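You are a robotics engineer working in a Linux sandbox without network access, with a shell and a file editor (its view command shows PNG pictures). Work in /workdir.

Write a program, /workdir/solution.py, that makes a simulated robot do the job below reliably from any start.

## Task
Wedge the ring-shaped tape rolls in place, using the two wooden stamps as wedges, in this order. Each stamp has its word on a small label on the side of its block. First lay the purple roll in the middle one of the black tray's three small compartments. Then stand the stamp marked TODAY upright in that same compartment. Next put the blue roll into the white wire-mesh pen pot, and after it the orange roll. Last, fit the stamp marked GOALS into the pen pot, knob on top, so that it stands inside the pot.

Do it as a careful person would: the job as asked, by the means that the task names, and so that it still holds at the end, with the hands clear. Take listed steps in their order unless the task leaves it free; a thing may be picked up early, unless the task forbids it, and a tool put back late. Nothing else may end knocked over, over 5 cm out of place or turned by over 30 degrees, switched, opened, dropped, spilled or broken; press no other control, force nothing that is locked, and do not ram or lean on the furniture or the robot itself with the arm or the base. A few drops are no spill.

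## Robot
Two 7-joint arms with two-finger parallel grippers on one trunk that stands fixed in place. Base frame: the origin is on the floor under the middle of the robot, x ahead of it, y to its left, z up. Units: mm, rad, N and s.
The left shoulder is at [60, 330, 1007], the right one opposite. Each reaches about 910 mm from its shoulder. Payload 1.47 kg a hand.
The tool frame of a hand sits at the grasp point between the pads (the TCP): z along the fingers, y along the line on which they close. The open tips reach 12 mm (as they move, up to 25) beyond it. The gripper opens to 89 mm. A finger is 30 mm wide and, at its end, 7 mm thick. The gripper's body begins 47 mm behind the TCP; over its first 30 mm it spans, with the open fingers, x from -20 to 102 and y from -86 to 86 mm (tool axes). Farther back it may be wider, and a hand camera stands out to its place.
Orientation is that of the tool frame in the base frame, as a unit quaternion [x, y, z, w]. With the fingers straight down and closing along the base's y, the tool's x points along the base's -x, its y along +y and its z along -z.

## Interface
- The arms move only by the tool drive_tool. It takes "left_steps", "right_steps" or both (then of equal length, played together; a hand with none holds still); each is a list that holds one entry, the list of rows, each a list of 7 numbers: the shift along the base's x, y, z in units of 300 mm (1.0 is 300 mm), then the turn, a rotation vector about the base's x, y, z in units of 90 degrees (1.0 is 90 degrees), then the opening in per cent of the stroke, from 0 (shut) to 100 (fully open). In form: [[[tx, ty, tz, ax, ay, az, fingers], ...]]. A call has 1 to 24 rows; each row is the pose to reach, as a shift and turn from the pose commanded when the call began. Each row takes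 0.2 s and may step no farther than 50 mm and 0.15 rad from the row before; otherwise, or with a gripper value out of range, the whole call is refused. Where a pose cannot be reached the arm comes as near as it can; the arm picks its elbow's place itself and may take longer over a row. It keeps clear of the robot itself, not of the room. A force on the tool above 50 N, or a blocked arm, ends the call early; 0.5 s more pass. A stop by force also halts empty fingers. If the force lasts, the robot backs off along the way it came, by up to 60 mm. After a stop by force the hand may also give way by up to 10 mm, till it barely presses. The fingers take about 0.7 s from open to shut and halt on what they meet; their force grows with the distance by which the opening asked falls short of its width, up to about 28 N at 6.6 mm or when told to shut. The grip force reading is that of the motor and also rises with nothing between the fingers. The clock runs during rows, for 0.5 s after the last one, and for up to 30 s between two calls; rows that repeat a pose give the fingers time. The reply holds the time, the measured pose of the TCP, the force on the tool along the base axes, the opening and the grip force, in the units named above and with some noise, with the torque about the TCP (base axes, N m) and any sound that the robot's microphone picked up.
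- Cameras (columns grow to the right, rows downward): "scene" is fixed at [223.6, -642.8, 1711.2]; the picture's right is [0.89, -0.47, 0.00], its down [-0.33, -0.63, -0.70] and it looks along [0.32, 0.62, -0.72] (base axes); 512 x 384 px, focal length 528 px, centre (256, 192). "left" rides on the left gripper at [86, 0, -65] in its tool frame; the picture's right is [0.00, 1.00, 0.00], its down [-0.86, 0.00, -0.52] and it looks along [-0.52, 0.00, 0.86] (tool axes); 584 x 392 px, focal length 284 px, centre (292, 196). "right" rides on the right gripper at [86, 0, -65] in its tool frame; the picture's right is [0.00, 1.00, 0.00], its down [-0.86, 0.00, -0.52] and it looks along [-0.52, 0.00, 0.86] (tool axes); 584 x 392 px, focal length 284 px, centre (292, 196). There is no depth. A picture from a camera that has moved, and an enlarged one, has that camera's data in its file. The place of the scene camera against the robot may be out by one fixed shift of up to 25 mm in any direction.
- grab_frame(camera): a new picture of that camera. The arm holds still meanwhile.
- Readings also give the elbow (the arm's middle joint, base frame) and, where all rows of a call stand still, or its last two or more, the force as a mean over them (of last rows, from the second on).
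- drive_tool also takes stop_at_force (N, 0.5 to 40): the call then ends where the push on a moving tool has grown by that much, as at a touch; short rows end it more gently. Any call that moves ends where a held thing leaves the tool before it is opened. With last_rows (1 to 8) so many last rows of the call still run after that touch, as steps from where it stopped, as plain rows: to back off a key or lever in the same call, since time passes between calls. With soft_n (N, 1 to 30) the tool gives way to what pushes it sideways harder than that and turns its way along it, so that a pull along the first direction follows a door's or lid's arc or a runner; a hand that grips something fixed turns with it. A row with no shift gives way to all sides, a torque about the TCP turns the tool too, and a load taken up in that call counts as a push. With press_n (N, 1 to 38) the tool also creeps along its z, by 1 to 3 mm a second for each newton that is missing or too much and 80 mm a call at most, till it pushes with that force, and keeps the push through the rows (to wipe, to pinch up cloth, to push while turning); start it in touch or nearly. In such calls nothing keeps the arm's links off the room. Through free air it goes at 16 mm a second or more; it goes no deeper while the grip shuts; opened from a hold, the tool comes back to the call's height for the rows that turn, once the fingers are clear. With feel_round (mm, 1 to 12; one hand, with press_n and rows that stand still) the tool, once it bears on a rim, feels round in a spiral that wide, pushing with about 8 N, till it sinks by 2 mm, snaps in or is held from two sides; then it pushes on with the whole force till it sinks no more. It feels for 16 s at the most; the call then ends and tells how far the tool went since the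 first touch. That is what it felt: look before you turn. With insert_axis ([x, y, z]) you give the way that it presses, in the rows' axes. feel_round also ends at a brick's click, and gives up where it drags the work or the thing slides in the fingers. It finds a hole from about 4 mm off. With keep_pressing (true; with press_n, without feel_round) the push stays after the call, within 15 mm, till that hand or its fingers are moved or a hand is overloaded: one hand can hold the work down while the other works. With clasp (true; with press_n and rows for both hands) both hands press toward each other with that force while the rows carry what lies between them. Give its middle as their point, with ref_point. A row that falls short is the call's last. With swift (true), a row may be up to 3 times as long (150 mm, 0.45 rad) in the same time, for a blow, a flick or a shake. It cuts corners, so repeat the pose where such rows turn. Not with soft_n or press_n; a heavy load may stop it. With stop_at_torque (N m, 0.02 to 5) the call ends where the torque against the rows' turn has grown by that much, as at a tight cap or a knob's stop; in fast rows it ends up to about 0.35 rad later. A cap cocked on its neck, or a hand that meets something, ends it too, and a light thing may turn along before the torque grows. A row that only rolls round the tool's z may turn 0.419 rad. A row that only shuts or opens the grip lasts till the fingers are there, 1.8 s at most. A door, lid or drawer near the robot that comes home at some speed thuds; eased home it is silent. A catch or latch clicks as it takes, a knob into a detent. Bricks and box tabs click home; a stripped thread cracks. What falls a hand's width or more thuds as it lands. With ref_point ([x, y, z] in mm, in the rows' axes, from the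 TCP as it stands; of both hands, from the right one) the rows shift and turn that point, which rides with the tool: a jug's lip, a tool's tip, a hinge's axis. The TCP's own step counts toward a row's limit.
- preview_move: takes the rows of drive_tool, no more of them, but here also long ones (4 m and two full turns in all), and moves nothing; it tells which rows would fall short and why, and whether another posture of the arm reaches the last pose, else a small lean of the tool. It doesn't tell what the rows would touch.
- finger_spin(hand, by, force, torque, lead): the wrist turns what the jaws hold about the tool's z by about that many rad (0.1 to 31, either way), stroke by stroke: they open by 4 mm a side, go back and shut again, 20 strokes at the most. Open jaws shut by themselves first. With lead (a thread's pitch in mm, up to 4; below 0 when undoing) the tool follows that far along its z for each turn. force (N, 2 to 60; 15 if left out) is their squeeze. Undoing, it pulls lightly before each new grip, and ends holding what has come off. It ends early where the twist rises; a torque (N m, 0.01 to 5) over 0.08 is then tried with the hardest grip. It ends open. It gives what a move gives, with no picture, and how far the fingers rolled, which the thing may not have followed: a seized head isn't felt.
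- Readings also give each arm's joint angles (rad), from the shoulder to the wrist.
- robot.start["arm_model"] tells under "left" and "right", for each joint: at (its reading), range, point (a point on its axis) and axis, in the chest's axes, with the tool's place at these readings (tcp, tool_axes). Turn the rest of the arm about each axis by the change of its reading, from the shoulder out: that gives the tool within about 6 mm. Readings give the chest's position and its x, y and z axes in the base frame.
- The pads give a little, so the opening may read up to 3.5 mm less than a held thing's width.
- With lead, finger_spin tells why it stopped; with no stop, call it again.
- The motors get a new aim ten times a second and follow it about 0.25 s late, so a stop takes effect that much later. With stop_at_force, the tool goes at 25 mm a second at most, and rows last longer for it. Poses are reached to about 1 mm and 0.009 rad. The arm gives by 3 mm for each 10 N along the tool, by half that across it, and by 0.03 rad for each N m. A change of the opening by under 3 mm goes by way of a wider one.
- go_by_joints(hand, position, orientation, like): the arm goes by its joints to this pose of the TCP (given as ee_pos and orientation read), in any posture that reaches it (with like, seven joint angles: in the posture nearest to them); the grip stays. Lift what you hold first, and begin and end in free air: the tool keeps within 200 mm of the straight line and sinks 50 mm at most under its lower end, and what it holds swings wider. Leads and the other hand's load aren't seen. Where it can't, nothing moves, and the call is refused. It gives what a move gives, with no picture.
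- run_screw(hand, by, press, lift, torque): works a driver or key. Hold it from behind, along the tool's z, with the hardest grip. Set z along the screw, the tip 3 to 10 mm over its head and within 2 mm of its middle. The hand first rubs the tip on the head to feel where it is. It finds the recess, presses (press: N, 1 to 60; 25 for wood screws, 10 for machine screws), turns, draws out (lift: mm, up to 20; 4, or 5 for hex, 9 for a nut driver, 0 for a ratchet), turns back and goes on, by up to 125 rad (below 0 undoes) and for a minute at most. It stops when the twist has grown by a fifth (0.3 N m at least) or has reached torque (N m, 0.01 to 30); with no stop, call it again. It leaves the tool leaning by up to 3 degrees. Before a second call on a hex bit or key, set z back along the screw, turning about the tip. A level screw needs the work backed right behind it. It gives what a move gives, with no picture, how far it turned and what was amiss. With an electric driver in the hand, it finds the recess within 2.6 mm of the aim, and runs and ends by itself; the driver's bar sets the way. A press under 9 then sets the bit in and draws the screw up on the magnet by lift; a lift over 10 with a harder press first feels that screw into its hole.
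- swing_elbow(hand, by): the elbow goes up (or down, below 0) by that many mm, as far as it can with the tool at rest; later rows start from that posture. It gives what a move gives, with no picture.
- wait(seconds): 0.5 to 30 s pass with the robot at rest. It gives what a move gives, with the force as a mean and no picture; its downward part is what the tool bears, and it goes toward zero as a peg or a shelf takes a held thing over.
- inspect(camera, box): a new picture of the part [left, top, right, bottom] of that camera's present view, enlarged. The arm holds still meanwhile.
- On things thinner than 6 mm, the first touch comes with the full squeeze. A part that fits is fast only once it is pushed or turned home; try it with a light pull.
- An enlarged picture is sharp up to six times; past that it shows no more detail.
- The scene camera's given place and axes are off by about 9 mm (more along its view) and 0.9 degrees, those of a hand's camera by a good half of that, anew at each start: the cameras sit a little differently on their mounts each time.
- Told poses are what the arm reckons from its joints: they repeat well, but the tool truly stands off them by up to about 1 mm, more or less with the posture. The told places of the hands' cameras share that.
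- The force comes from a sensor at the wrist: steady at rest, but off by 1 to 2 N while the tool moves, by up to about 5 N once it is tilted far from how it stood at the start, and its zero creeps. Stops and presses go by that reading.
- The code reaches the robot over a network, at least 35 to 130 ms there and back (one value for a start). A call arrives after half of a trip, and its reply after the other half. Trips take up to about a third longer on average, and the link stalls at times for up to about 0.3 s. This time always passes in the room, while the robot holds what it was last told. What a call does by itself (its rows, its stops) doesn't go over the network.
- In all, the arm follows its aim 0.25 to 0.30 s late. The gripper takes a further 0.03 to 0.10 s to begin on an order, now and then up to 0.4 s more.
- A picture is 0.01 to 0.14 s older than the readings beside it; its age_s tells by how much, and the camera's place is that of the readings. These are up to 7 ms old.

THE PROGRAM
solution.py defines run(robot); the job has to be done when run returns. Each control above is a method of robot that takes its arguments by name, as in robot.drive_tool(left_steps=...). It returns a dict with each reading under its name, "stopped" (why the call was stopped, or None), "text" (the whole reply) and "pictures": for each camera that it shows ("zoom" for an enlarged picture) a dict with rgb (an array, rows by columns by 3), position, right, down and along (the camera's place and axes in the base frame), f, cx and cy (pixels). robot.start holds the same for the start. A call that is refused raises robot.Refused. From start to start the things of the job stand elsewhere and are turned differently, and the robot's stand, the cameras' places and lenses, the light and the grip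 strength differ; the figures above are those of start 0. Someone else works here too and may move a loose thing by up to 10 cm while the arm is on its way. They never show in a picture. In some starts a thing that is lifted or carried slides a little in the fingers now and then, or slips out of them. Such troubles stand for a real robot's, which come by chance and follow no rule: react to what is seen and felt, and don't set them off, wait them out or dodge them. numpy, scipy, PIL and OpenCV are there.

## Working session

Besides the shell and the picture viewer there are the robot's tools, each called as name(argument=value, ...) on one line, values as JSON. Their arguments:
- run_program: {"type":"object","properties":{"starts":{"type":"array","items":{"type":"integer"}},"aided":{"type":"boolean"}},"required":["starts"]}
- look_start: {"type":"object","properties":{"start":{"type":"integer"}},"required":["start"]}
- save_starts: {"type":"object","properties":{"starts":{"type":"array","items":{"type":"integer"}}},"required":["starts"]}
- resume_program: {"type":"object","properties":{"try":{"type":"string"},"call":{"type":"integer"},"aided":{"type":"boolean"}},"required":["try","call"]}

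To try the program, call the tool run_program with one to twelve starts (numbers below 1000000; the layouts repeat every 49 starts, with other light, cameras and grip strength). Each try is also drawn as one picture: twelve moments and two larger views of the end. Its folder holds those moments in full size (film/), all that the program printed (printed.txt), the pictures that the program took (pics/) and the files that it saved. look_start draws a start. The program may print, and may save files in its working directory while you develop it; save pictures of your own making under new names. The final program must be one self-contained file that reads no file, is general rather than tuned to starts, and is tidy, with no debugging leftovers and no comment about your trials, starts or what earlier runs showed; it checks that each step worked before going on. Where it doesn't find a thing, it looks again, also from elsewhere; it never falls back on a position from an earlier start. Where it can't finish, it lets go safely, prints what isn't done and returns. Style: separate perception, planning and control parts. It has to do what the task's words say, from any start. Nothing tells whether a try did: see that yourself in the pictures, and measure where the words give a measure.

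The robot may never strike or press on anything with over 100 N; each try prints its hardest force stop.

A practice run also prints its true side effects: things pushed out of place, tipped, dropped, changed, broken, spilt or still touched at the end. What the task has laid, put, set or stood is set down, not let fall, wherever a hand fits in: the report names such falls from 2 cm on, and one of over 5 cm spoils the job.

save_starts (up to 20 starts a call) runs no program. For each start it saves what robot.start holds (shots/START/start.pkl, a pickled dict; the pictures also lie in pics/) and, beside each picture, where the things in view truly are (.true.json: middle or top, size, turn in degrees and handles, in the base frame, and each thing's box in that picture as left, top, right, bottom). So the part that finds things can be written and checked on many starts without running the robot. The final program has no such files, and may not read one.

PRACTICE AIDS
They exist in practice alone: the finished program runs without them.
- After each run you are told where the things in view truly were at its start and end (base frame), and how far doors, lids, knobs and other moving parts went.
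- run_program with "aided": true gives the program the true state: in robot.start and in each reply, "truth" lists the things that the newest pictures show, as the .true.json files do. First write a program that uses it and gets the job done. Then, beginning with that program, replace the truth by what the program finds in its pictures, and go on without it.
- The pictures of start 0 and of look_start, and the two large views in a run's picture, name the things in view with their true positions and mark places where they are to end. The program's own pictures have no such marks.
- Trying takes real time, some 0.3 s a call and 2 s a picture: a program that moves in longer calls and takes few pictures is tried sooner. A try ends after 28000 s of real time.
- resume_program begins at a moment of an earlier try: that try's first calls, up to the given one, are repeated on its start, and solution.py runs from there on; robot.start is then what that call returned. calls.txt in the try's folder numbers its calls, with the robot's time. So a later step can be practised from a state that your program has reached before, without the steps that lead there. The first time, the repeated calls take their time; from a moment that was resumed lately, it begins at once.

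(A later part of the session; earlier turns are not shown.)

```bash
cd /workdir && sed -n 290,540p dev/p5_plan.py
```

```text
    def pile(self):
        """Height of what the pot holds so far."""
        return Pot.FLOOR + sum(SHAPES[name].height for name in self.scene.contents["pot"] if name in SHAPES)


class RollInPot(InPot):
    """Level in the pot's mouth, over the roll that lies there, as deep as the fingers go without touching."""

    by_touch = False

    def targets(self):
        below = [apply(inverse(self.frame()), self.scene.things[name].middle) for name in self.scene.contents["pot"]]
        aside = below[-1][:2] * min(1.0, 10.0 / max(np.linalg.norm(below[-1][:2]), 1.0)) if below else (0.0, 0.0)
        options = [(target, 0.08 * (20.0 - depth)) for depth in (-3.0, 0.0, 3.0, 6.0, 9.0, 12.0, 16.0, 20.0)
                   for target in spun(self.frame() @ pose((*aside, Pot.HEIGHT - depth)))]
        return map(np.array, zip(*options))

    def is_met(self, thing):
        return distance(thing.pose, self.frame()) < Pot.INNER and thing.middle[2] < self.rim()


class StampInPot(InPot):
    """Upright on the rolls, in the middle of the pot."""

    leeway = 45.0

    def targets(self):
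        targets = spun(self.frame() @ pose(UP * self.pile()))
        return targets, np.zeros(len(targets))

    def ways_in(self, target):
        """The block barely passes the rim: one end dips in and finds the wall, then the other end follows."""
        mouth = shifted(target, UP * (self.rim() - target[2, 3]))
        stages = ((-3.5, 10.0, 9.0), (-3.5, -1.5, 9.0), (1.0, -1.5, 9.0), (-0.3, -12.0, 7.0), (0.0, -16.0, 0.0))
        return [[mouth @ pose((end * along, 0.0, up), turn([0.0, end * np.radians(dip), 0.0]))
                 for along, up, dip in stages] for end in (-1, 1)]

    def is_met(self, thing):
        return (distance(thing.pose, self.frame()) < 25.0 and thing.pose[2, 3] < self.rim() - Stamp.SHOULDER
                and tilt(thing.pose) < 28.0)


class OnDesk(Goal):
    """At rest on a free spot, to be taken up anew."""

    leeway = 30.0

    def __init__(self, scene, kind, rest):
        super().__init__(scene)
        self.kind, self.rest = kind, rest

    def frame(self):
        return self.rest

    def rim(self):
        return self.rest[2, 3] + 15.0

    def targets(self):
        targets = [target for target in spun(self.rest)
                   if abs(Thing(self.kind, target).lowest - self.scene.desk.height) < 2.0]
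        return np.array(targets), np.zeros(len(targets))


LEANS = (0.0, 10.0, 20.0, 28.0, 36.0, 44.0, 52.0, 58.0, 64.0)
TOPPLED_LEANS = (-45.0, -30.0, -15.0, 72.0, 90.0, 110.0)     # further ones for a thing that is not upright
PLAYS = ((15.0, 0.0), (7.0, 5.0))                    # how much wider than the thing the fingers open, and its cost
RELEASE_PLAY = 4.0
RELAY_COST = 3.5                                     # of setting a thing down on the way


@dataclass
class Grasps:
    """Tool poses in a thing's frame that share one opening, with a cost for each."""

    width: float
    play: float
    tools: np.ndarray
    costs: np.ndarray


def grasp_on(point, yaw, lean, width, from_edge, from_tip):
    """The tool pose whose pads meet a point at these distances from their lower edge and their tip."""
    axes = hand_axes(yaw, lean)
    return pose(point - axes @ [(from_edge - 15.0) * np.copysign(1.0, lean), 0.0, fingertip(width) - from_tip], axes)


def usual_grasps(thing):
    """Across a roll's width or round a stamp's knob, with the fingers closing level to the thing."""
    shape, upright, options = thing.shape, tilt(thing.pose) < 10.0, []
    for lean in LEANS if upright else LEANS + TOPPLED_LEANS:
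        if isinstance(shape, Roll):
            # Across the roll's width, with the pads' lowest corner that far below its top.
            ahead = np.copysign(np.clip(3.0 / max(np.tan(np.radians(abs(lean))), 1e-3), 2.5, 15.0), lean)
            for bite in sorted({min(bite, shape.height - 2.5) for bite in (7.5, 10.5, 14.0)}):
                corner = np.array([-ahead, 0.0, shape.height - bite])
                options.append((grasp_on(corner, 0.0, lean, shape.width, 0.0, 0.0), (8.0 / bite) ** 2))
        else:
            holds = [(15.0, 19.0, 0.0), (15.0, 13.0, 0.6), (11.0, 10.0, 1.4), (7.0, 7.0, 2.8)]
            holds += [] if upright else [(18.0, 10.0, 1.4), (21.0, 8.5, 2.2)]
            for yaw, (from_edge, from_tip, risk) in itertools.product(range(0, 360, 15), holds):
                options.append((grasp_on(shape.middle, yaw, lean, shape.width, from_edge, from_tip), risk))
    tools, costs = map(np.array, zip(*options))
    return [Grasps(shape.width, play, tools, costs + cost) for play, cost in PLAYS]


def pinch_grasps(thing):
    """Any way to pinch a toppled thing from above, in which the fingers touch it only where they close on it."""
    for (width, axes, points), (play, cost) in itertools.product(thing.shape.pinches(thing.pose[2, :3]), PLAYS):
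        tools, costs = [], []
        for closing, point, side, lean, from_tip in itertools.product(
                np.array(axes) @ thing.pose[:3, :3].T, apply(thing.pose, points), (-1, 1), (-15, 5, 25, 45), (6.0, 11.0)):
            if abs(closing[2]) < ASLANT:
                upright = hand_axes(heading(side * closing) + 90.0, lean)
                rotation = turn(np.cross(upright[:, 1], side * closing)) @ upright
                tools.append(pose(point - rotation[:, 2] * (fingertip(width) - from_tip), rotation))
                costs.append(cost + 12.0 / from_tip)
        stages = [(width + 3.0, 0.0)] + [(width + play, rise) for rise in (0.0, 10.0, 22.0, 36.0)]
        free = np.array([all(thing.gaps(apply(tool, hand_points(opening)) + UP * rise).min() > 0.3
                             for opening, rise in stages) for tool in tools], bool)
        if free.any():
            yield Grasps(width, play, inverse(thing.pose) @ np.array(tools)[free], np.array(costs)[free])


def approach_lift(thing):
    """How far above a grasp the fingers are clear of the thing."""
    return 45.0 if tilt(thing.pose) < 30.0 else 55.0


def picking_costs(scene, arm, name, thing, grasps):
    """For each grasp, the cost and tool pose of the best way to take the thing by it."""
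    tools = thing.guises()[None] @ grasps.tools[:, None]
    openings = grasps.width, grasps.width + grasps.play
    costs = working_costs(scene, arm.model, tools, approach_lift(thing), openings, [name]) + travel_costs(arm.pose, tools)
    return grasps.costs + costs.min(1), tools[np.arange(len(tools)), costs.argmin(1)]


def placing_costs(scene, arm, name, goal, grasps, width):
    """The cost of bringing a thing to each target of its goal by each grasp, and those targets."""
    targets, preference = goal.targets()
    tools = targets[None] @ grasps[:, None]
    lifts = (goal.entry(targets) - targets)[:, 2, 3]
    costs = working_costs(scene, arm.model, tools, lifts, (width + RELEASE_PLAY,), [name]) + preference
    return costs + (travel_costs(arm.pose, tools) if arm.held else 0.0), targets


@dataclass
class Transfer:
    cost: float = np.inf
    arm: object = None
    goal: Goal = None
    tool: np.ndarray = None                          # where the thing is gripped
    grasp: np.ndarray = None                         # the same in the thing's frame
    width: float = 0.0
    play: float = 0.0


def best_transfer(scene, arms, name, thing, goal, choices=None):
    """The cheapest way for one arm to take a thing to a goal in one grasp."""
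    best = Transfer()
    for grasps, arm in itertools.product(choices or usual_grasps(thing), arms):
        if grasps.costs.min() + 2.0 < best.cost:
            costs, tools = picking_costs(scene, arm, name, thing, grasps)
            able = costs < best.cost
            costs[able] += placing_costs(scene, arm, name, goal, grasps.tools[able], grasps.width)[0].min(1)
            if costs.min() < best.cost:
                index = costs.argmin()
                best = Transfer(costs[index], arm, goal, tools[index], grasps.tools[index], grasps.width, grasps.play)
    return best


def plan_way_in(arm, goal, target):
    """The tool poses that lead the held thing past the rim, by the way that suits the arm best."""
    ways = [np.array(way) @ inverse(arm.load.pose) for way in goal.ways_in(target)]
    return min(ways, key=lambda tools: np.minimum(arm.model.solve(tools)[1], 20.0).sum())


def free_spots(scene, arms, name, count):
    """Bare places on the desk, well apart, that lie handy for all these arms."""
    points = scene.desk.grid.points(scene.desk.height + 2.0)[::2, ::2].reshape(-1, 3)
    room = np.minimum(scene.clearance(points, [name]), scene.desk.clearance(points) + 10.0)
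    inland = scene.desk.inland[scene.desk.grid.index(points)]
    costs = np.where((room > 48.0) & (inland > 50.0) & ~scene.in_tray(points), 30.0 / (inland + 1.0) - room / 20.0, np.inf)
    for arm in arms:
        reach = np.linalg.norm(points[:, :2] - arm.model.shoulder[:2], axis=1)
        costs += (np.maximum(reach - 620.0, 0.0) / 80.0) ** 2 + (np.maximum(400.0 - reach, 0.0) / 80.0) ** 2
    costs += np.linalg.norm(points[:, :2] - scene.things[name].middle[:2], axis=1) / 600.0
    spots = []
    while len(spots) < count and np.isfinite(costs).any():
        spots.append(pose((*points[costs.argmin(), :2], scene.desk.height)))
        costs[np.linalg.norm(points[:, :2] - spots[-1][:2, 3], axis=1) < 120.0] = np.inf
    return spots


def toppled_rests(thing, spot):
    """Poses on a spot, facing all ways, in which a thing lies as it does now; and those into which it then sinks."""
    for frame in spun(spot, 60.0):
        lying = frame @ thing.shape.lying
        axes = yawed(heading(lying[:, 2]) - heading(thing.pose[:, 2])) @ thing.pose[:3, :3]
        centre = axes @ thing.shape.flesh.mean(0)
        rest = pose(spot[:3, 3] - [*centre[:2], Thing(thing.kind, pose(rotation=axes)).lowest], axes)
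        yield rest, rest if 85.0 < tilt(rest) < 112.0 else lying


def plan_transfer(scene, arms, name, goal):
    """The next transfer of a thing: to its goal, or to a spot from which that is reached better.

    A toppled thing that can't be stood up from where it lies is first laid down in the open, the right way round.
    """
    thing = scene.things[name]

    def cost_from(rest, aim):
        return RELAY_COST + best_transfer(scene, arms, name, Thing(thing.kind, rest), aim).cost

    def by_way_of(rest, onward, choices=None):
        if onward >= best.cost:
            return best
        first = best_transfer(scene, arms, name, thing, OnDesk(scene, thing.kind, rest), choices)
        first.cost += onward
        return first if first.cost < best.cost else best

    best = best_transfer(scene, arms, name, thing, goal)
    spots = free_spots(scene, arms, name, 3) if best.cost > 2.6 * RELAY_COST else []
    costs = [cost_from(spot, goal) for spot in spots]
    for spot, onward in zip(spots, costs):
        best = by_way_of(spot, onward)
    for spot, onward in zip(spots, costs):
        if tilt(thing.pose) > 10.0 and best.cost > onward + 4.5 * RELAY_COST:
            choices = usual_grasps(thing) + list(pinch_grasps(thing))
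            for rest, sunk in toppled_rests(thing, spot):
                best = by_way_of(rest, onward + cost_from(sunk, OnDesk(scene, thing.kind, spot)), choices)
    return best


def plan_drag(scene, arms, name):
    """An arm and two tool poses that drag a roll clear of the tray's walls, by a corner of the shut fingers in its hole."""
    roll, tray = scene.things[name], scene.things["tray"]
    if isinstance(roll.shape, Roll) and scene.in_tray(roll.middle):
        ways = Tray.MIDDLES - apply(inverse(tray.pose), roll.middle)[:2]
        way = tray.pose[:3, :2] @ ways[np.argmin(np.abs(ways) @ [1.0, 10.0])]
        way = unit(way) * (min(np.linalg.norm(way), 30.0) + 6.0)
        hole = apply(min(roll.guises(), key=tilt), UP * (roll.shape.height - 6.0))
        tools = np.array([grasp_on(hole, yaw, lean, 0.0, 0.0, 0.0) for yaw in range(0, 360, 15) for lean in (20, 30, 42)])
        tools = np.stack([tools, shifted(tools, way)], 1)
        costs = np.array([working_costs(scene, arm.model, tools, 50.0, (0.0,), [name]).sum(1) for arm in arms])
        if np.isfinite(costs).any():
            arm, index = np.unravel_index(costs.argmin(), costs.shape)
            return arms[arm], *tools[index]
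    return None
```

```bash
cd /workdir && cat dev/p6_control.py
```

```text
# ======================================================================================
# Control: one arm
# ======================================================================================

class Trouble(Exception):
    """Something went otherwise than planned; a new look and a new plan may mend it."""


class Hopeless(Exception):
    """The job can't be finished."""


class Arm:
    """One arm with its gripper, its camera and what it holds."""

    def __init__(self, robot, hand):
        self.robot, self.hand = robot, hand
        self.model = ArmModel(robot.start, hand)
        self.order = FULL_OPENING                    # the opening last asked for
        self.held, self.load = None, None            # name of the held thing; the thing in the tool frame
        self.width = 0.0                             # its width between the pads
        self.parked = False
        self.note(robot.start)
        self.camera = Camera(robot.start["pictures"][hand], self.pose)

    def note(self, reply):
        axes = Rotation.from_quat(reply[self.hand + "_orientation"]).as_matrix()
        self.pose = pose(reply[self.hand + "_ee_pos"], axes)
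        self.opening, self.angles = float(reply[self.hand + "_grip_width"]), np.array(reply[self.hand + "_joint angles"])
        if self.held and self.is_empty():
            raise Trouble(f"the {self.held} thing slipped out")
        return reply

    def is_empty(self):
        return self.opening < 5.0

    def is_flipped(self):
        """Whether the arm has drifted into another kind of posture than the plans reckon with."""
        return self.angles[5] < -0.1 or abs(self.angles[4]) > 2.6 or abs(self.angles[0]) > 2.4

    def carried(self):
        return [self.held] if self.held else []

    def points(self):
        """Points on the hand and its load, in the tool frame."""
        return np.vstack([hand_points(self.opening)] + (self.load.solids() if self.held else []))

    def is_at(self, target, slack=2.5):
        twist = twist_between(self.pose, target)
        return np.linalg.norm(twist[:3]) + 60.0 * np.linalg.norm(twist[3:]) < slack

    def look(self):
        picture = self.robot.grab_frame(camera=self.hand)["pictures"][self.hand]
        return View(picture, self.camera, self.pose, self.opening)

    def look_closely(self, pixel, zoom):
        half = self.camera.size / zoom / 2
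        middle = np.clip(pixel, half, self.camera.size - half)
        box = [int(round(value)) for value in (*(middle - half), *(middle + half))]
        picture = self.robot.inspect(camera=self.hand, box=box)["pictures"]["zoom"]
        return View(picture, self.camera, self.pose, self.opening)

    def rows_through(self, waypoints, stride):
        """Poses along the waypoints, from the present one on, each within one row of the last."""
        rows = [self.pose]
        for waypoint in waypoints:
            start, twist = rows[-1], twist_between(rows[-1], waypoint)
            count = max(np.linalg.norm(twist[:3]) / stride, np.linalg.norm(twist[3:]) / 0.12)
            if count > 0.02 or waypoint is waypoints[-1]:
                count = max(int(np.ceil(count)), 1)
                rows += [moved(start, twist * (index + 1) / count) for index in range(count)]
        return rows[1:]

    def drive(self, poses, **options):
        twists = [twist_between(self.pose, row) / np.repeat([300.0, np.pi / 2], 3) for row in poses]
        rows = [[*map(float, twist), min(100.0, 100.0 * self.order / FULL_OPENING)] for twist in twists]
        self.parked = False
        return self.note(self.robot.drive_tool(**{self.hand + "_steps": [rows]}, **options))

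    def follow(self, waypoints, stride=40.0, **options):
        """Move through the waypoints; tell whether the last one was reached without a stop."""
        rows = self.rows_through(list(waypoints), stride)
        for first in range(0, len(rows), 23):
            part = rows[first:first + 23]
            if self.drive(part, **options)["stopped"] or not self.is_at(part[-1], 5.0):
                return False
        return True

    def feel_toward(self, target, stride=4.0):
        """Move slowly to a pose; tell whether it was reached without meeting anything."""
        for _ in range(4):
            before = self.pose
            if self.follow([target], stride, stop_at_force=3.0):
                return True
            if self.is_at(before, 2.0):
                break
        return False

    def jump(self, target, angles=None):
        """Go to a pose through free air, by default into the posture that the plans reckon with."""
        angles = self.model.solve(target[None])[0][0] if angles is None else angles
        quaternion = Rotation.from_matrix(target[:3, :3]).as_quat()
        self.parked = False
        try:
            self.note(self.robot.go_by_joints(hand=self.hand, position=target[:3, 3].tolist(),
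                                              orientation=quaternion.tolist(), like=angles.tolist()))
        except self.robot.Refused:
            return False
        return self.is_at(target, 8.0)

    def straighten_wrist(self):
        angles = self.angles * [1, 1, 1, 1, 1, 0, 1]
        tool = self.model.forward(angles[None])[0][0]
        return tool[2, 3] > self.pose[2, 3] - 50.0 and self.jump(pose(tool[:, 3], tool[:, :3]), angles)

    def set_opening(self, opening):
        self.order = opening
        self.drive([self.pose] * 2)

    def mirrored(self, position, yaw, lean):
        """A pose that is given for the left hand, for this hand."""
        side = 1.0 if self.hand == "left" else -1.0
        return pose(np.multiply(position, (1.0, side, 1.0)), hand_axes(side * yaw, lean))


# ======================================================================================
# Control: looking, taking and setting down
# ======================================================================================

# Position, yaw and lean of the left hand; the right hand's are their mirror images.
PARKING = ((270, 470, 1080), 30, 0)
SURVEYS = ((((450, 450, 1040), 0, 30), ((700, 400, 1080), 0, 40), ((700, 60, 1080), -20, 40),
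            ((470, 60, 1040), -20, 30), ((500, 100, 1040), -100, 5), ((520, 330, 1040), 90, 5)),
           (((330, 520, 1040), 40, 25), ((600, 560, 1060), 20, 35), ((640, 230, 1060), -10, 45),
            ((380, 200, 1040), -20, 25)))


class Worker:
    """The skills of the robot.  One arm works at a time, while the other is parked."""

    def __init__(self, robot):
        self.arms = [Arm(robot, hand) for hand in HANDS]
        self.scene = Scene()

    def park(self, arm):
        """Take an arm out of the way, and into its usual posture."""
        if not arm.parked:
            place = arm.mirrored(*PARKING)
            if self.scene.desk and arm.pose[2, 3] < 1030.0:
                arm.follow(plan_route(self.scene, arm, place, headroom=60.0))
            if arm.is_flipped() or not arm.is_at(place, 8.0):
                if not arm.jump(place) and arm.straighten_wrist():
                    arm.jump(place)
            arm.parked = True

    def travel(self, arm, target, wary_of=()):
        """Bring an arm to a pose over everything on the desk; where it is held up, it tries a higher way."""
        for other in self.arms:
            if other is not arm:
                self.park(other)
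        if arm.is_flipped() and not arm.held:
            self.park(arm)
        for headroom in (24.0, 60.0, 110.0):
            if arm.follow(plan_route(self.scene, arm, target, wary_of, headroom)):
                return
            if arm.is_flipped() or not arm.held:
                self.park(arm)
        raise Trouble("the arm does not get there")

    def survey(self, stations):
        views = []
        for arm in self.arms:
            self.park(arm)
        for arm in self.arms[::-1]:
            for station in stations:
                arm.jump(arm.mirrored(*station))
                views.append(arm.look())
            self.park(arm)
        return views

    def explore(self):
        """Find everything, from more places if need be."""
        views = []
        for stations in SURVEYS:
            views += self.survey(stations)
            self.scene.take_in(views)
            if not self.scene.missing():
                return
        raise Hopeless("not found: " + ", ".join(self.scene.missing()))

    def look(self, arm):
        """A view from where the arm is; it also tells how a held thing now lies in the fingers."""
        view = arm.look()
        if arm.held:
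            thing = self.scene.things[arm.held]
            thing.pose = fit_held(Thing(thing.kind, view.tool @ arm.load.pose), view)
            arm.load.pose = inverse(view.tool) @ thing.pose
            for solid in thing.solids():
                view.hide(solid)
        return view

    def viewpoint(self, point, directions, ranges, ignoring=()):
        """The cost, arm and tool pose of the best view of a point; an arm that holds something keeps the work."""
        options = []
        for arm in [arm for arm in self.arms if arm.held] or self.arms:
            cost, tool = plan_viewpoint(self.scene, arm, point, directions, ranges, ignoring)
            options.append((cost + 0.5 * arm.parked, arm, tool))
        return min(options, key=lambda option: option[0])

    def view_from(self, point, directions, ranges, ignoring=()):
        """A list with a view of the point from one of these directions, empty if none is in reach."""
        cost, arm, tool = self.viewpoint(point, directions, ranges, ignoring)
        if not np.isfinite(cost):
            return []
        self.travel(arm, tool)
        return [self.look(arm)]

    def look_around(self, point):
        """Up to three views of a point, from directions well apart."""
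        views = []
        for _ in range(3):
            directions = [direction for direction in sight_lines(range(-180, 180, 30), (62, 74, 50))
                          if all(direction @ unit(view.eye - point) < 0.74 for view in views)]
            views += self.view_from(point, directions, (270.0,), list(self.scene.things))
        return views

    def search_rounds(self, places):
        """Views and the rectangle to search in them: around these places at first, then all over the desk."""
        for place in places:
            yield self.look_around(np.r_[place[:2], self.scene.desk.height]), square_around(place, 180.0)
        for stations in () if any(arm.held for arm in self.arms) else SURVEYS:
            yield self.survey(stations), DESK_AREA

    def recover(self, name, places=()):
        """Find a thing that is not where it was thought to be; a doubtful find gets a closer look."""
        best = SEEN, None
        for arm in self.arms:
            arm.order = arm.order if arm.held else FULL_OPENING
        for views, area in self.search_rounds([self.scene.things[name].middle, *places]):
            for sureness, thing in self.scene.search(name, views, area)[:2]:
                found = [(sureness, thing)]
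                if HINT < sureness < CERTAIN:
                    found = self.scene.search(name, self.look_around(thing.middle), square_around(thing.middle, 60.0))
                best = max([best, *found], key=lambda entry: entry[0])
                if best[0] >= PLAIN:
                    return self.scene.relocate(name, best[1])
        if best[1] is None:
            raise Hopeless(f"lost sight of the {name} thing")
        self.scene.relocate(name, best[1])

    def read_stamps(self):
        """Settle which stamp is which by reading a label."""
        for elevations in ((45, 35, 55), (30, 62)):
            sides = list(itertools.product(sorted(self.scene.unread), (-1, 1)))
            while sides:
                options = [(*self.label_viewpoint(name, side, elevations), name, side) for name, side in sides]
                cost, arm, tool, name, side = min(options, key=lambda option: option[0])
                sides.remove((name, side))
                if not np.isfinite(cost):
                    break
                self.travel(arm, tool)
                view = self.look(arm)
                if not self.scene.track(name, [view]):
                    self.recover(name)
                    raise Trouble("a stamp was not in its place")
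                frame = label_frame(self.scene.things[name], side)
                if (view.eye - frame[:3, 3]) @ frame[:3, 1] < 0:
                    word = read_label(arm.look_closely(view.project(frame[:3, 3]), 5.0), frame)
                    if word:
                        return self.scene.name_stamp(name, word)
        if not self.scene.stamps_told_apart:
            raise Trouble("no label could be read")

    def label_viewpoint(self, name, side, elevations):
        frame = label_frame(self.scene.things[name], side)
        directions = sight_lines(heading(-frame[:, 1]) + np.array([0, -22, 22, -44, 44]), elevations)
        return self.viewpoint(frame[:3, 3], directions, (200.0, 280.0), [name])

    def take(self, name, plan):
        """Grip a thing as planned, following it if it turns out to lie a little elsewhere."""
        thing, arm, tool = self.scene.things[name], plan.arm, plan.tool
        planned, lift = thing.pose, UP * approach_lift(thing)
        arm.order = plan.width + plan.play
        self.travel(arm, shifted(tool, lift))
        for _ in range(3):
            before = thing.middle
            if not self.scene.track(name, [self.look(arm)]):
                self.recover(name)
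                raise Trouble(f"the {name} thing was not in its place")
            if distance(thing.pose, planned) > 8.0:
                raise Trouble(f"the {name} thing was moved")
            tool = shifted(tool, thing.middle - before)
            if arm.is_at(shifted(tool, lift)):
                break
            arm.follow([shifted(tool, lift)], 10.0)
        if arm.feel_toward(tool, 5.0):
            arm.set_opening(0.0)
        if arm.order > 0.0 or not -4.0 < arm.opening - plan.width < 3.0:
            arm.set_opening(plan.width + plan.play)
            arm.follow([shifted(tool, lift)], 10.0)
            self.recover(name)
            raise Trouble(f"the grip on the {name} thing failed")
        guise = min(thing.guises(), key=lambda frame: np.linalg.norm(turn_between(frame @ plan.grasp, tool)))
        arm.held, arm.width, arm.load = name, plan.width, Thing(thing.kind, inverse(arm.pose) @ guise)
        arm.load.pose[1, 3] = (inverse(tool) @ guise)[1, 3]       # the fingers centre it
        arm.follow([shifted(tool, UP * 24.0)], 8.0)
        self.look(arm)

    def drag(self, arm, name, start, end):
        """Slide a roll along with the shut fingers, and see where it has ended."""
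        arm.order = 0.0
        self.travel(arm, shifted(start, UP * 40.0))
        arm.feel_toward(start)
        arm.feel_toward(shifted(end, UP * (arm.pose[2, 3] - end[2, 3])), 3.0)
        arm.follow([shifted(arm.pose, UP * 50.0)], 8.0)
        self.recover(name)

    def line_up(self, arm, goal):
        """Hold the thing just above its goal, as checked by eye; return its target pose there."""
        choice, looked, seen_from_aside = None, False, False
        for _ in range(8):
            grasp = inverse(arm.load.pose)
            (costs,), targets = placing_costs(self.scene, arm, arm.held, goal, grasp[None], arm.width)
            if not np.isfinite(costs).any():
                return None
            if choice is None or costs[choice] > costs.min() + 1.5:
                choice = costs.argmin()
            entry = goal.entry(targets[choice]) @ grasp
            if looked and arm.is_at(entry, 4.0):
                return targets[choice]
            if arm.is_at(entry, 10.0):
                arm.follow([entry], 5.0)
            else:
                self.travel(arm, entry, [goal.container])
            view = self.look(arm)
            looked = not goal.container or self.scene.track(goal.container, [view]) or seen_from_aside
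            if not looked:
                self.recover(goal.container)
                seen_from_aside = True
        return None

    def lower(self, arm, goal, target):
        """Lower the held thing to its target; tell whether it got there."""
        tool, entry = target @ inverse(arm.load.pose), arm.pose
        arrived = all(arm.feel_toward(stage, 3.0) for stage in plan_way_in(arm, goal, target))
        if arrived and not goal.by_touch:
            arrived = arm.feel_toward(tool, 3.0)
        elif arrived:
            if arm.feel_toward(shifted(tool, UP * 4.0)):
                shove = goal.shove(target)
                if shove.any() and arm.feel_toward(shifted(tool, UP * 2.0), 2.0):
                    arm.feel_toward(shifted(tool, UP * 2.0 + shove), 2.0)
                arm.feel_toward(shifted(tool, [*(arm.pose - tool)[:2, 3], -3.5]), 1.2)
            arrived = arm.pose[2, 3] - tool[2, 3] < goal.leeway
        if not arrived:
            arm.follow([shifted(arm.pose, UP * (entry[2, 3] - arm.pose[2, 3]))], 8.0)
        return arrived

    def let_go(self, arm):
        """Open the fingers a little and rise clear of the thing."""
        thing = self.scene.things[arm.held]
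        thing.pose, arm.held = arm.pose @ arm.load.pose, None
        arm.set_opening(max(arm.opening, arm.width) + RELEASE_PLAY)
        arm.follow(arm.model.within_reach(shifted(arm.pose, UP * 50.0)[None]), 6.0)
        arm.order = FULL_OPENING

    def set_down(self, arm, goal):
        """Bring the held thing to its goal and let go; tell whether that was done."""
        for _ in range(3):
            target = self.line_up(arm, goal)
            if target is None:
                break
            if self.lower(arm, goal, target):
                self.let_go(arm)
                return True
        return False

    def put_aside(self, arm):
        """Set the held thing down on a free spot of the desk or, failing that, on whatever lies below it."""
        for spot in free_spots(self.scene, [arm], arm.held, 3):
            for rest, _ in [(spot, spot), *toppled_rests(Thing(arm.load.kind, arm.pose @ arm.load.pose), spot)]:
                if self.set_down(arm, OnDesk(self.scene, arm.load.kind, rest)):
                    return
        arm.feel_toward(shifted(arm.pose, UP * (self.scene.desk.height - arm.pose[2, 3])))
        self.let_go(arm)

    def free_hands(self):
        """Set down whatever is still held, and find whatever has slipped out."""
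        for arm in self.arms:
            if arm.held and arm.is_empty():
                name, arm.held = arm.held, None
                thing = self.scene.things[name]
                last_seen, thing.pose = thing.middle, pose((*arm.pose[:2, 3], self.scene.desk.height))
                self.recover(name, [last_seen])
            elif arm.held:
                self.put_aside(arm)


# ======================================================================================
# Control: the job
# ======================================================================================

STEPS = (("purple", RollInCell, "lay the purple roll in the tray's middle small compartment"),
         ("TODAY", StampInCell, "stand the TODAY stamp in that compartment"),
         ("blue", RollInPot, "put the blue roll into the pen pot"),
         ("orange", RollInPot, "put the orange roll into the pen pot"),
         ("GOALS", StampInPot, "fit the GOALS stamp into the pen pot"))


class Job(Worker):
    """The steps of the job, each checked by eye and tried again where it failed."""

    def __init__(self, robot):
        super().__init__(robot)
        self.undone = [text for _, _, text in STEPS]

    def work(self):
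        self.explore()
        for name, kind_of_goal, text in STEPS:
            self.do_step(name, kind_of_goal(self.scene))
            self.undone.remove(text)
        self.review()

    def review(self):
        """See that the first stamp still stands in its compartment, and put it back if it does not."""
        name, kind_of_goal, text = STEPS[1]
        self.undone.append(text)
        self.scene.contents["tray"].remove(name)
        self.inspect(name, kind_of_goal(self.scene))
        self.do_step(name, kind_of_goal(self.scene))
        self.undone.remove(text)

    def do_step(self, name, goal):
        reason = ""
        for _ in range(16):
            try:
                self.free_hands()
                if not goal.is_met(self.scene.things[name]):
                    self.transfer(name, goal)
                if goal.is_met(self.scene.things[name]):
                    return self.scene.contents[goal.container].append(name)
            except Trouble as trouble:
                reason = str(trouble)
        raise Hopeless(reason)

    def transfer(self, name, goal):
        """Take a thing to its goal or one stage nearer, and see where it has ended."""
        if name in self.scene.unread and tilt(self.scene.things[name].pose) < 10.0:
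            self.read_stamps()
        plan = plan_transfer(self.scene, self.arms, name, goal)
        if plan.arm is None:
            drag = plan_drag(self.scene, self.arms, name)
            if drag is None:
                raise Hopeless(f"the {name} thing or its place is out of reach")
            return self.drag(drag[0], name, *drag[1:])
        self.take(name, plan)
        if not self.set_down(plan.arm, plan.goal):
            raise Trouble(f"the {name} thing did not go into its place")
        self.inspect(name, plan.goal)

    def inspect(self, name, goal):
        """See where a thing that was let go has come to rest."""
        thing, container = self.scene.things[name], goal.container
        floor = goal.frame()[2, 3] + (goal.pile() if isinstance(goal, RollInPot) else 0.0)
        thing.pose[2, 3] = floor if isinstance(thing.shape, Roll) else thing.pose[2, 3]
        views = []
        for azimuth in (180.0, 0.0):
            directions = sight_lines(azimuth + np.array([0, -60, 60, -120, 120]), (84, 76, 66, 55))
            views += self.view_from(thing.middle, directions, (260.0, 210.0), [name, container])
            if container and not self.scene.track(container, views):
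                continue
            if self.scene.track(name, views, LOOSE):
                thing.pose = self.scene.settled(thing).pose
                return
        self.recover(name)

    def finish(self):
        """Leave nothing in the fingers, and the hands clear of everything."""
        for arm in self.arms:
            try:
                self.free_hands()
                self.park(arm)
            except (Trouble, Hopeless) as trouble:
                print("The", arm.hand, "hand is not clear:", trouble)


def run(robot):
    job = Job(robot)
    try:
        job.work()
    except (Hopeless, Trouble, robot.Refused) as reason:
        print("Stopped:", reason)
    job.finish()
    for text in job.undone:
        print("Not done:", text)
```

```bash
cd /workdir && cat dev/z_debug.py dev/data.py tmp/ed.py tmp/ev.sh tmp/w9.py tmp/sumlog.py
```

```text
# ---------------------------------------------------------------- dev harness
import pickle as _pk, time as _tm, traceback as _tb
np.set_printoptions(precision=1, suppress=True, linewidth=200)
_D = dict(t=0.0, depth=0, views=[], job=None, truth=None, n=0)
SPY = None
DROPS = 0.0
_f = open('log.txt', 'w')
def _log(*a):
    _f.write('%6.1f c%-3d %s%s\n' % (_D['t'], _D['n'], '  ' * _D['depth'], ' '.join(str(x) for x in a))); _f.flush()
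def _ps(T):
    if T is None: return 'None'
    if T[2, 2] < -0.2:
        return '[%.1f %.1f %.1f y%.0f l%.0f r%.0f]' % (*T[:3, 3], heading([-T[1, 1], T[0, 1]]), np.degrees(np.arctan2(T[2, 0], -T[2, 2])), np.degrees(np.arcsin(T[2, 1])))
    return '[%.1f %.1f %.1f y%.1f t%.1f]' % (*T[:3, 3], heading(T[:, 0]), tilt(T))
def _s(x):
    if isinstance(x, np.ndarray): return _ps(x) if x.shape == (4, 4) else str(x) if x.size < 8 else 'arr%s' % (x.shape,)
    if isinstance(x, Arm): return x.hand
    if isinstance(x, Goal): return type(x).__name__
    if isinstance(x, Transfer): return 'T(%.1f %s %s %s)' % (x.cost, x.arm and '%s w%.0f+%.0f' % (x.arm.hand, x.width, x.play), _ps(x.tool), _s(x.goal))
    if isinstance(x, Thing): return x.kind + _ps(x.pose)
    if isinstance(x, (list, tuple)): return '(' + ','.join(_s(y) for y in x[:3]) + (',..%d' % len(x) if len(x) > 3 else '') + ')'
    if isinstance(x, (View, Scene, Grasps)): return type(x).__name__[0]
    if isinstance(x, (float, np.floating)): return '%.2f' % x
    return str(x)[:30]
def _wrap(owner, name, enter=True, after=None):
    fn = getattr(owner, name) if owner else globals()[name]
    def w(*a, **k):
        args = ' '.join(_s(x) for x in (a[1:] if owner in (Worker, Job, Scene) else a))
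        if enter: _log('>', name, args)
        if name == 'do_step': _D['step'] = args
        if name == 'lower' and 'StampInPot' in args: _D['spy'] = SPY
        _D['depth'] += 1; c = _tm.process_time()
        try: r = fn(*a, **k)
        except (Trouble, Hopeless) as e:
            if not getattr(e, 'told', 0): _log('!!', type(e).__name__, e); e.told = 1
            raise
        finally: _D['depth'] -= 1
        c = _tm.process_time() - c
        if not enter or r is not None: _log('<' if enter else '=', name, '' if enter else args, '->', _s(r), after(r, *a) if after else '', 'cpu %.1f' % c if c > 1 and not enter else '')
        return r
    setattr(owner, name, w) if owner else globals().__setitem__(name, w)
def _truths():
    out = []
    for t in _D['truth'] or ():
        n = t['name']
        if n == 'washi tape roll' and 'centre' in t: out.append(('roll', np.array(t['centre'], float), t))
        elif n == 'rubber stamp' and 'centre' in t: out.append(('stamp', np.array(t['centre'], float), t))
        elif n == 'pen pot' and 'centre' in t: out.append(('pot', np.array(t['centre'], float), t))
        elif n == 'tray' and 'top' in t: out.append(('tray', np.array(t['top'], float), t))
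    return out
def _err(thing):
    kind = 'roll' if isinstance(thing.shape, Roll) else thing.kind
    p = apply(thing.pose, Tray.CELL if kind == 'tray' else UP * 39 if kind == 'stamp' else thing.shape.middle)
    c = [(np.linalg.norm(p - q), p - q, t) for k, q, t in _truths() if k == kind]
    if not c: return ''
    _, d, t = min(c, key=lambda e: e[0])
    return 'ERR %s' % d + (' yaw %.1f' % wrapped(heading(thing.pose[:, 0]) - t['yaw'], 180.) if kind in ('tray', 'stamp') else '')
class _Robot:
    def __init__(s, r): s._r = r; s.start = r.start; s.Refused = r.Refused
    def __getattr__(s, n):
        def call(**k):
            try: o = getattr(s._r, n)(**k)
            except s.Refused as e: _log('REFUSED', n, str(e)[:200]); raise
            finally: _D['n'] += 1
            _D['t'] = o.get('time_s') or _D['t']
            if o.get('pictures'): _D['pic'] = list(o['pictures'].values())[0]; _D['truth'] = o.get('truth')
            if n in ('drive_tool', 'go_by_joints'):
                h = k.get('hand') or ('left' if 'left_steps' in k else 'right')
                T = pose(o[h + '_ee_pos'], Rotation.from_quat(o[h + '_orientation']).as_matrix())
                odd = [l for l in o['text'].split('\n') if any(w in l.lower() for w in ('sound', 'short', 'thud', 'left the'))]
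                _log('.', n[:5], h[0], len(k[h + '_steps'][0]) if n == 'drive_tool' else '', 'f' if 'stop_at_force' in k else '', _ps(T), 'w', o[h + '_grip_width'], 'F', o[h + '_wrist_force'], 'q', ' '.join('%.1f' % a for a in o[h + '_joint angles']), 'STOP ' + str(o['stopped'])[:90] if o['stopped'] else '', str(odd)[:200] if odd else '')
                if _D.get('spy') and _D['spy'] in _D['step']:
                    _D['truth'] = s._r.grab_frame(camera='scene').get('truth')
                    P = [t for t in _truths() if t[0] == 'pot']
                    if P: _log('   SPY', [(k, q.tolist(), t['yaw']) for k, q, t in _truths() if np.linalg.norm(q - P[0][1]) < 120])
            return o
        return call
_vi = View.__init__
def _view_init(self, picture, camera, tool, opening):
    _vi(self, picture, camera, tool, opening)
    j = _D['job']; arm = [a for a in j.arms if a.camera is camera][0]; self.no = len(_D['views'])
    pic = {k: v for k, v in picture.items() if k != 'rgb'}; pic['png'] = cv2.imencode('.png', np.asarray(picture['rgb']))[1]
    _D['views'].append(dict(pic=pic, hand=arm.hand, tool=tool, opening=opening, seat=camera.seat, mount=camera.mount, cast=camera.cast.copy(), held=arm.held,
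                            load=arm.load.pose.copy() if arm.held else None, things={n: t.pose.copy() for n, t in j.scene.things.items()}, truth=_D['truth'], call=_D['n']))
    _log('VIEW', self.no)
View.__init__ = _view_init
for _n in ('explore', 'recover', 'read_stamps', 'take', 'line_up', 'lower', 'let_go', 'put_aside', 'drag'): _wrap(Worker, _n)
for _n in ('do_step', 'inspect', 'finish'): _wrap(Job, _n)
_wrap(Scene, 'take_in', False, lambda r, S, v: ''.join('\n            %s %s' % (n, _ps(t.pose)) for n, t in S.things.items()))
_wrap(Scene, 'track', False, lambda r, S, n, v, *a: _ps(S.things[n].pose) + ' s%.2f ' % edge_support(S.things[n].shape, S.things[n].pose, v) + _err(S.things[n]))
_wrap(Scene, 'search', False, lambda r, S, n, v, *a: _err(r[0][1]) if r else '')
_wrap(None, 'plan_transfer', False)
_wrap(None, 'fit_held', False, lambda r, t, v: '' if r is None else 's%.2f d%s %s' % (edge_support(t.shape, r, [v]), np.r_[(apply(r, t.shape.middle) - t.middle) @ v.tool[:3, :3], np.degrees(turn_between(t.pose, r) @ v.tool[:3, :3])], _err(Thing(t.kind, r))))
_wrap(None, 'read_label', False, lambda r, v, f: str(np.array([100 * cv2.matchTemplate(label_picture(v, f), word_picture(w), cv2.TM_CCOEFF_NORMED).max() for w in WORDS])))
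_tr = Worker.travel
def _travel(self, arm, target, wary_of=()):
    rng = _D.setdefault('rng', np.random.default_rng(int(abs(self.scene.things['tray'].pose[0, 3]) * 1000)))
    if DROPS and arm.held and arm.held not in _D.setdefault('dropped', set()) and wary_of:
        _D['dropped'].add(arm.held)
        if rng.random() < DROPS:
            for other in self.arms:
                if other is not arm: self.park(other)
            route = plan_route(self.scene, arm, target, wary_of); k = int(rng.uniform(0.5, 0.97) * len(route))
            T = shifted(route[k], UP * 20); T = moved(T, np.r_[0, 0, 0, T[:3, 1] * rng.uniform(-0.9, 0.9) + T[:3, 0] * rng.uniform(-0.5, 0.5)])
            arm.follow(list(route[:k]) + [T]); _log('DROP', arm.held, _ps(arm.pose @ arm.load.pose))
            name, arm.held = arm.held, None
            arm.set_opening(70.0); arm.follow([shifted(arm.pose, UP * 50)]); arm.set_opening(0.0); arm.held = name
            raise Trouble('test drop')
    return _tr(self, arm, target, wary_of)
Worker.travel = _travel
_ji = Job.__init__
def _job_init(self, robot): _D['job'] = self; _ji(self, robot)
Job.__init__ = _job_init
_run = run
def run(robot):
    try: _run(_Robot(robot))
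    except Exception: _log(_tb.format_exc()); print(_tb.format_exc()[-600:])
    j = _D['job']
    _log('END', j.undone, ''.join('\n            %s %s' % (n, _ps(t.pose)) for n, t in j.scene.things.items()), 'cpu', _tm.process_time())
    _pk.dump(dict(views=_D['views'], desk=j.scene.desk and {k: v for k, v in j.scene.desk.__dict__.items() if k != 'grid'}), open('views.pkl', 'wb'))
import pickle,glob,sys,time,os
sys.path.insert(0,'/workdir/tmp')
import truth as _t, sheet as _s
sheet=_s.sheet; pic_of=_s.pic_of; truth=_t.truth
def load_parts(g,parts=None):
    src=''.join(open(p).read() for p in sorted(glob.glob('/workdir/dev/p[0-9]*.py')))
    open('/workdir/tmp/_all.py','w').write(src)
    exec(compile(src,'/workdir/tmp/_all.py','exec'),g)
load_parts(globals())
SV=[0,3,4,6,11,13,25,28,31,35,36,39]
def tool_of(o,h): return pose(o[h+'_ee_pos'],Rotation.from_quat(o[h+'_orientation']).as_matrix())
def survey_views(s,calib=False):
    S=pickle.load(open(f'/workdir/runs/007_start{s}/shots.pkl','rb')); st=S['start']
    C={h:Camera(st['pictures'][h],tool_of(st,h)) for h in HANDS}
    V={h:[View(S[f'{h}{i}']['pictures'][h],C[h],tool_of(S[f'{h}{i}pose'],h),88.9) for i in range(6)] for h in HANDS}
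    return V,_t.truth(s)
class Dummy:
    def __init__(s,start): s.start=start
def show(ims,names=None,cols=3,W=584,H=392): sheet(ims,names or ['']*len(ims),'/workdir/tmp/v.png',cols,W,H)
def unlog(c): return np.clip(np.exp(c)-12,0,255).astype(np.uint8)
np.set_printoptions(precision=2,suppress=True,linewidth=170)
def true_things(T):
    c=T['cell']; R=yawed(c['yaw']); L=[Thing('tray',pose(np.array(c['top'])-R@Tray.CELL,R))]
    for n in('purple','blue','orange','pot'): L.append(Thing(n,pose([*T[n]['centre'][:2],750])))
    for t in T['stamps']: L.append(Thing('stamp',pose([*t['centre'][:2],750],yawed(t['yaw']))))
    return L
def draw(view,models,k=1,crop=None,gamma=0.7):
    im=(255*(np.clip(view.colour-12,0,255)/255.)**gamma).astype(np.uint8); im=cv2.resize(im,None,fx=k,fy=k,interpolation=cv2.INTER_CUBIC)
    for shape,fr in models:
        r=shape.edges(apply(inverse(fr),view.eye)); p=view.project(apply(fr,r[:,:3])); ok=view.unblocked(p)
        for q,o in zip(p,ok):
            if abs(q).max()<3000: cv2.circle(im,tuple(np.round(((q+0.5)*k-0.5)*16).astype(int).tolist()),12,(0,255,0) if o or isinstance(shape,Fingers) else (255,0,0),-1,cv2.LINE_AA,4)
    if crop is not None:
        c=view.project(crop[0])*k; w,h=crop[1:]; x=int(np.clip(c[0]-w/2,0,max(0,im.shape[1]-w))); y=int(np.clip(c[1]-h/2,0,max(0,im.shape[0]-h))); im=im[y:y+h,x:x+w]
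    return im
def run_views(run):
    p=glob.glob(f'/workdir/runs/{run}/views.pkl')[0]; D=pickle.load(open(p,'rb')); return D['views']
def view_of(v):
    cam=Camera.__new__(Camera); cam.seat,cam.mount,cam.cast=v['seat'],v['mount'],v['cast']; cam.size=np.array([584,392])
    pic=dict(v['pic']); pic['rgb']=cv2.imdecode(pic['png'],1); return View(pic,cam,v['tool'],v['opening'])
def kind_of(n): return Scene.KINDS[n]
import re,sys
def rep(f,a,b):
    import glob
    p=glob.glob(f'/workdir/dev/{f}*.py')[0]; s=open(p).read()
    assert s.count(a)==1,(f,s.count(a),a[:80]); open(p,'w').write(s.replace(a,b))
def repdef(f,name,new):
    """replace a def/class (by its first line's start) up to the next line of the same or lower indent"""
    import glob
    p=glob.glob(f'/workdir/dev/{f}*.py')[0]; L=open(p).read().split('\n')
    I=[i for i,l in enumerate(L) if l.strip().startswith(name)]; assert len(I)==1,(f,name,len(I))
    i=I[0]; ind=len(L[i])-len(L[i].lstrip()); j=i+1
    while j<len(L) and (not L[j].strip() or len(L[j])-len(L[j].lstrip())>ind): j+=1
    while not L[j-1].strip(): j-=1
    new=new.strip('\n')
    if not new:
        while j<len(L)-1 and not L[j].strip(): j+=1
    L[i:j]=new.split('\n') if new else []; open(p,'w').write('\n'.join(L))
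#!/bin/bash
# events of a run
grep -h "DROP\|= search\|!!\|plan_transfer\|REFUSED\|END\|> drag\|put_aside\|Error\|left the" runs/$1/log.txt | sed -E 's/ +/ /g; s/S \(left,right\) //; s/\(\[[^]]*\],\[[^]]*\]\) //; s/\(V,V,V\) //; s/ cpu [0-9.]+//; s/\),\(0\.[0-2].*\)\)/))/' | cut -c1-${2:-150}
import sys,re; sys.path.insert(0,'/workdir/dev'); sys.path.insert(0,'/workdir/tmp')
from data import *
def searches(run):
    out=[]; last=-1
    for l in open(f'/workdir/runs/{run}/log.txt'):
        m=re.search(r'VIEW (\d+)',l)
        if m: last=int(m.group(1))
        m=re.search(r'= search (\w+) \((.*?)\) \(\[(.*?)\],\[(.*?)\]\)',l)
        if m: 
            n=re.search(r'\.\.(\d+)',m.group(2)); n=int(n.group(1)) if n else m.group(2).count('V')
            out.append((m.group(1),last,np.array(m.group(3).split(),float),np.array(m.group(4).split(),float),n))
    return out
def scene_at(run,k):
    D=pickle.load(open(f'/workdir/runs/{run}/views.pkl','rb')); S=Scene(); S.desk=Desk.__new__(Desk); S.desk.__dict__.update(D['desk']); S.desk.grid=Grid(*DESK_AREA,5.)
    S.things={n:Thing(kind_of(n),p.copy()) for n,p in D['views'][k]['things'].items()}; return S
if __name__=='__main__':
  ims=[];names=[]
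  for run in sorted(sum(([p[:-10] for p in glob.glob(f'/workdir/runs/{a}*/views.pkl')] for a in sys.argv[1:]),[])):
    run=run[14:]; V=run_views(run)
    for name,k,lo,hi,n in searches(run):
        if n>3: continue
        W=[view_of(v) for v in V[k-n+1:k+1]]; S=scene_at(run,k); t0=time.time()
        F=S.search(name,W,(lo,hi)); H=ColourHull(kind_of(name),W,750) if name not in S.contents else None
        print(run,k,name,[(round(s,2),round(float(H.agreement(f)),2) if H else 0,*f.middle.round().astype(int).tolist(),round(tilt(f.pose))) for s,f in F],'%.1f'%(time.time()-t0))
        if F:
            f=F[0][1]; w=(views_of(f,W) or W)[0]; ims.append(draw(w,[(f.shape,f.pose)],2,(f.middle,220,200))); names.append(f'{run[9:]} {k} {name} {F[0][0]:.2f}')
  show(ims,names,8,220,200)
import sys,re,glob
import numpy as np
for d in sorted(sum((glob.glob(f'/workdir/runs/{a}*') for a in sys.argv[1:]),[])):
    print('==',d[14:]); n=0
    for l in open(d+'/log.txt'):
        l=l.rstrip(); s=re.sub(r'\s+',' ',l); show=False
        if '!!' in l or 'recover' in l or 'put_aside' in l or 'REFUSED' in l or 'Error' in l or '-> False' in l: show=True
        if 'STOP' in l and 'as much as was asked' not in l: show=True
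        m=re.search(r'ERR \[(.*?)\]( yaw (\S+))?',l)
        if m and (np.linalg.norm(np.array(m.group(1).split(),float)[:2])>2.2 or m.group(3) and abs(float(m.group(3)))>2): show=True
        m=re.search(r' s(0\.\d\d)',l)
        if m and float(m.group(1))<0.55: show=True
        m=re.search(r' d\[(.*?)\]',l)
        if m and np.abs(np.array(m.group(1).split(),float)).max()>2.0: show=True
        if 'fit_held' in l: s=re.sub(r'\[.*?\] V -> ',' ',s,count=1)
        if 'read_label' in l: s=re.sub(r' V \[.*?\]','',s,count=1)
        if show:
            n+=1
            if n<=14: print('  ',s[:170])
    if n>14: print('   ...',n)
```

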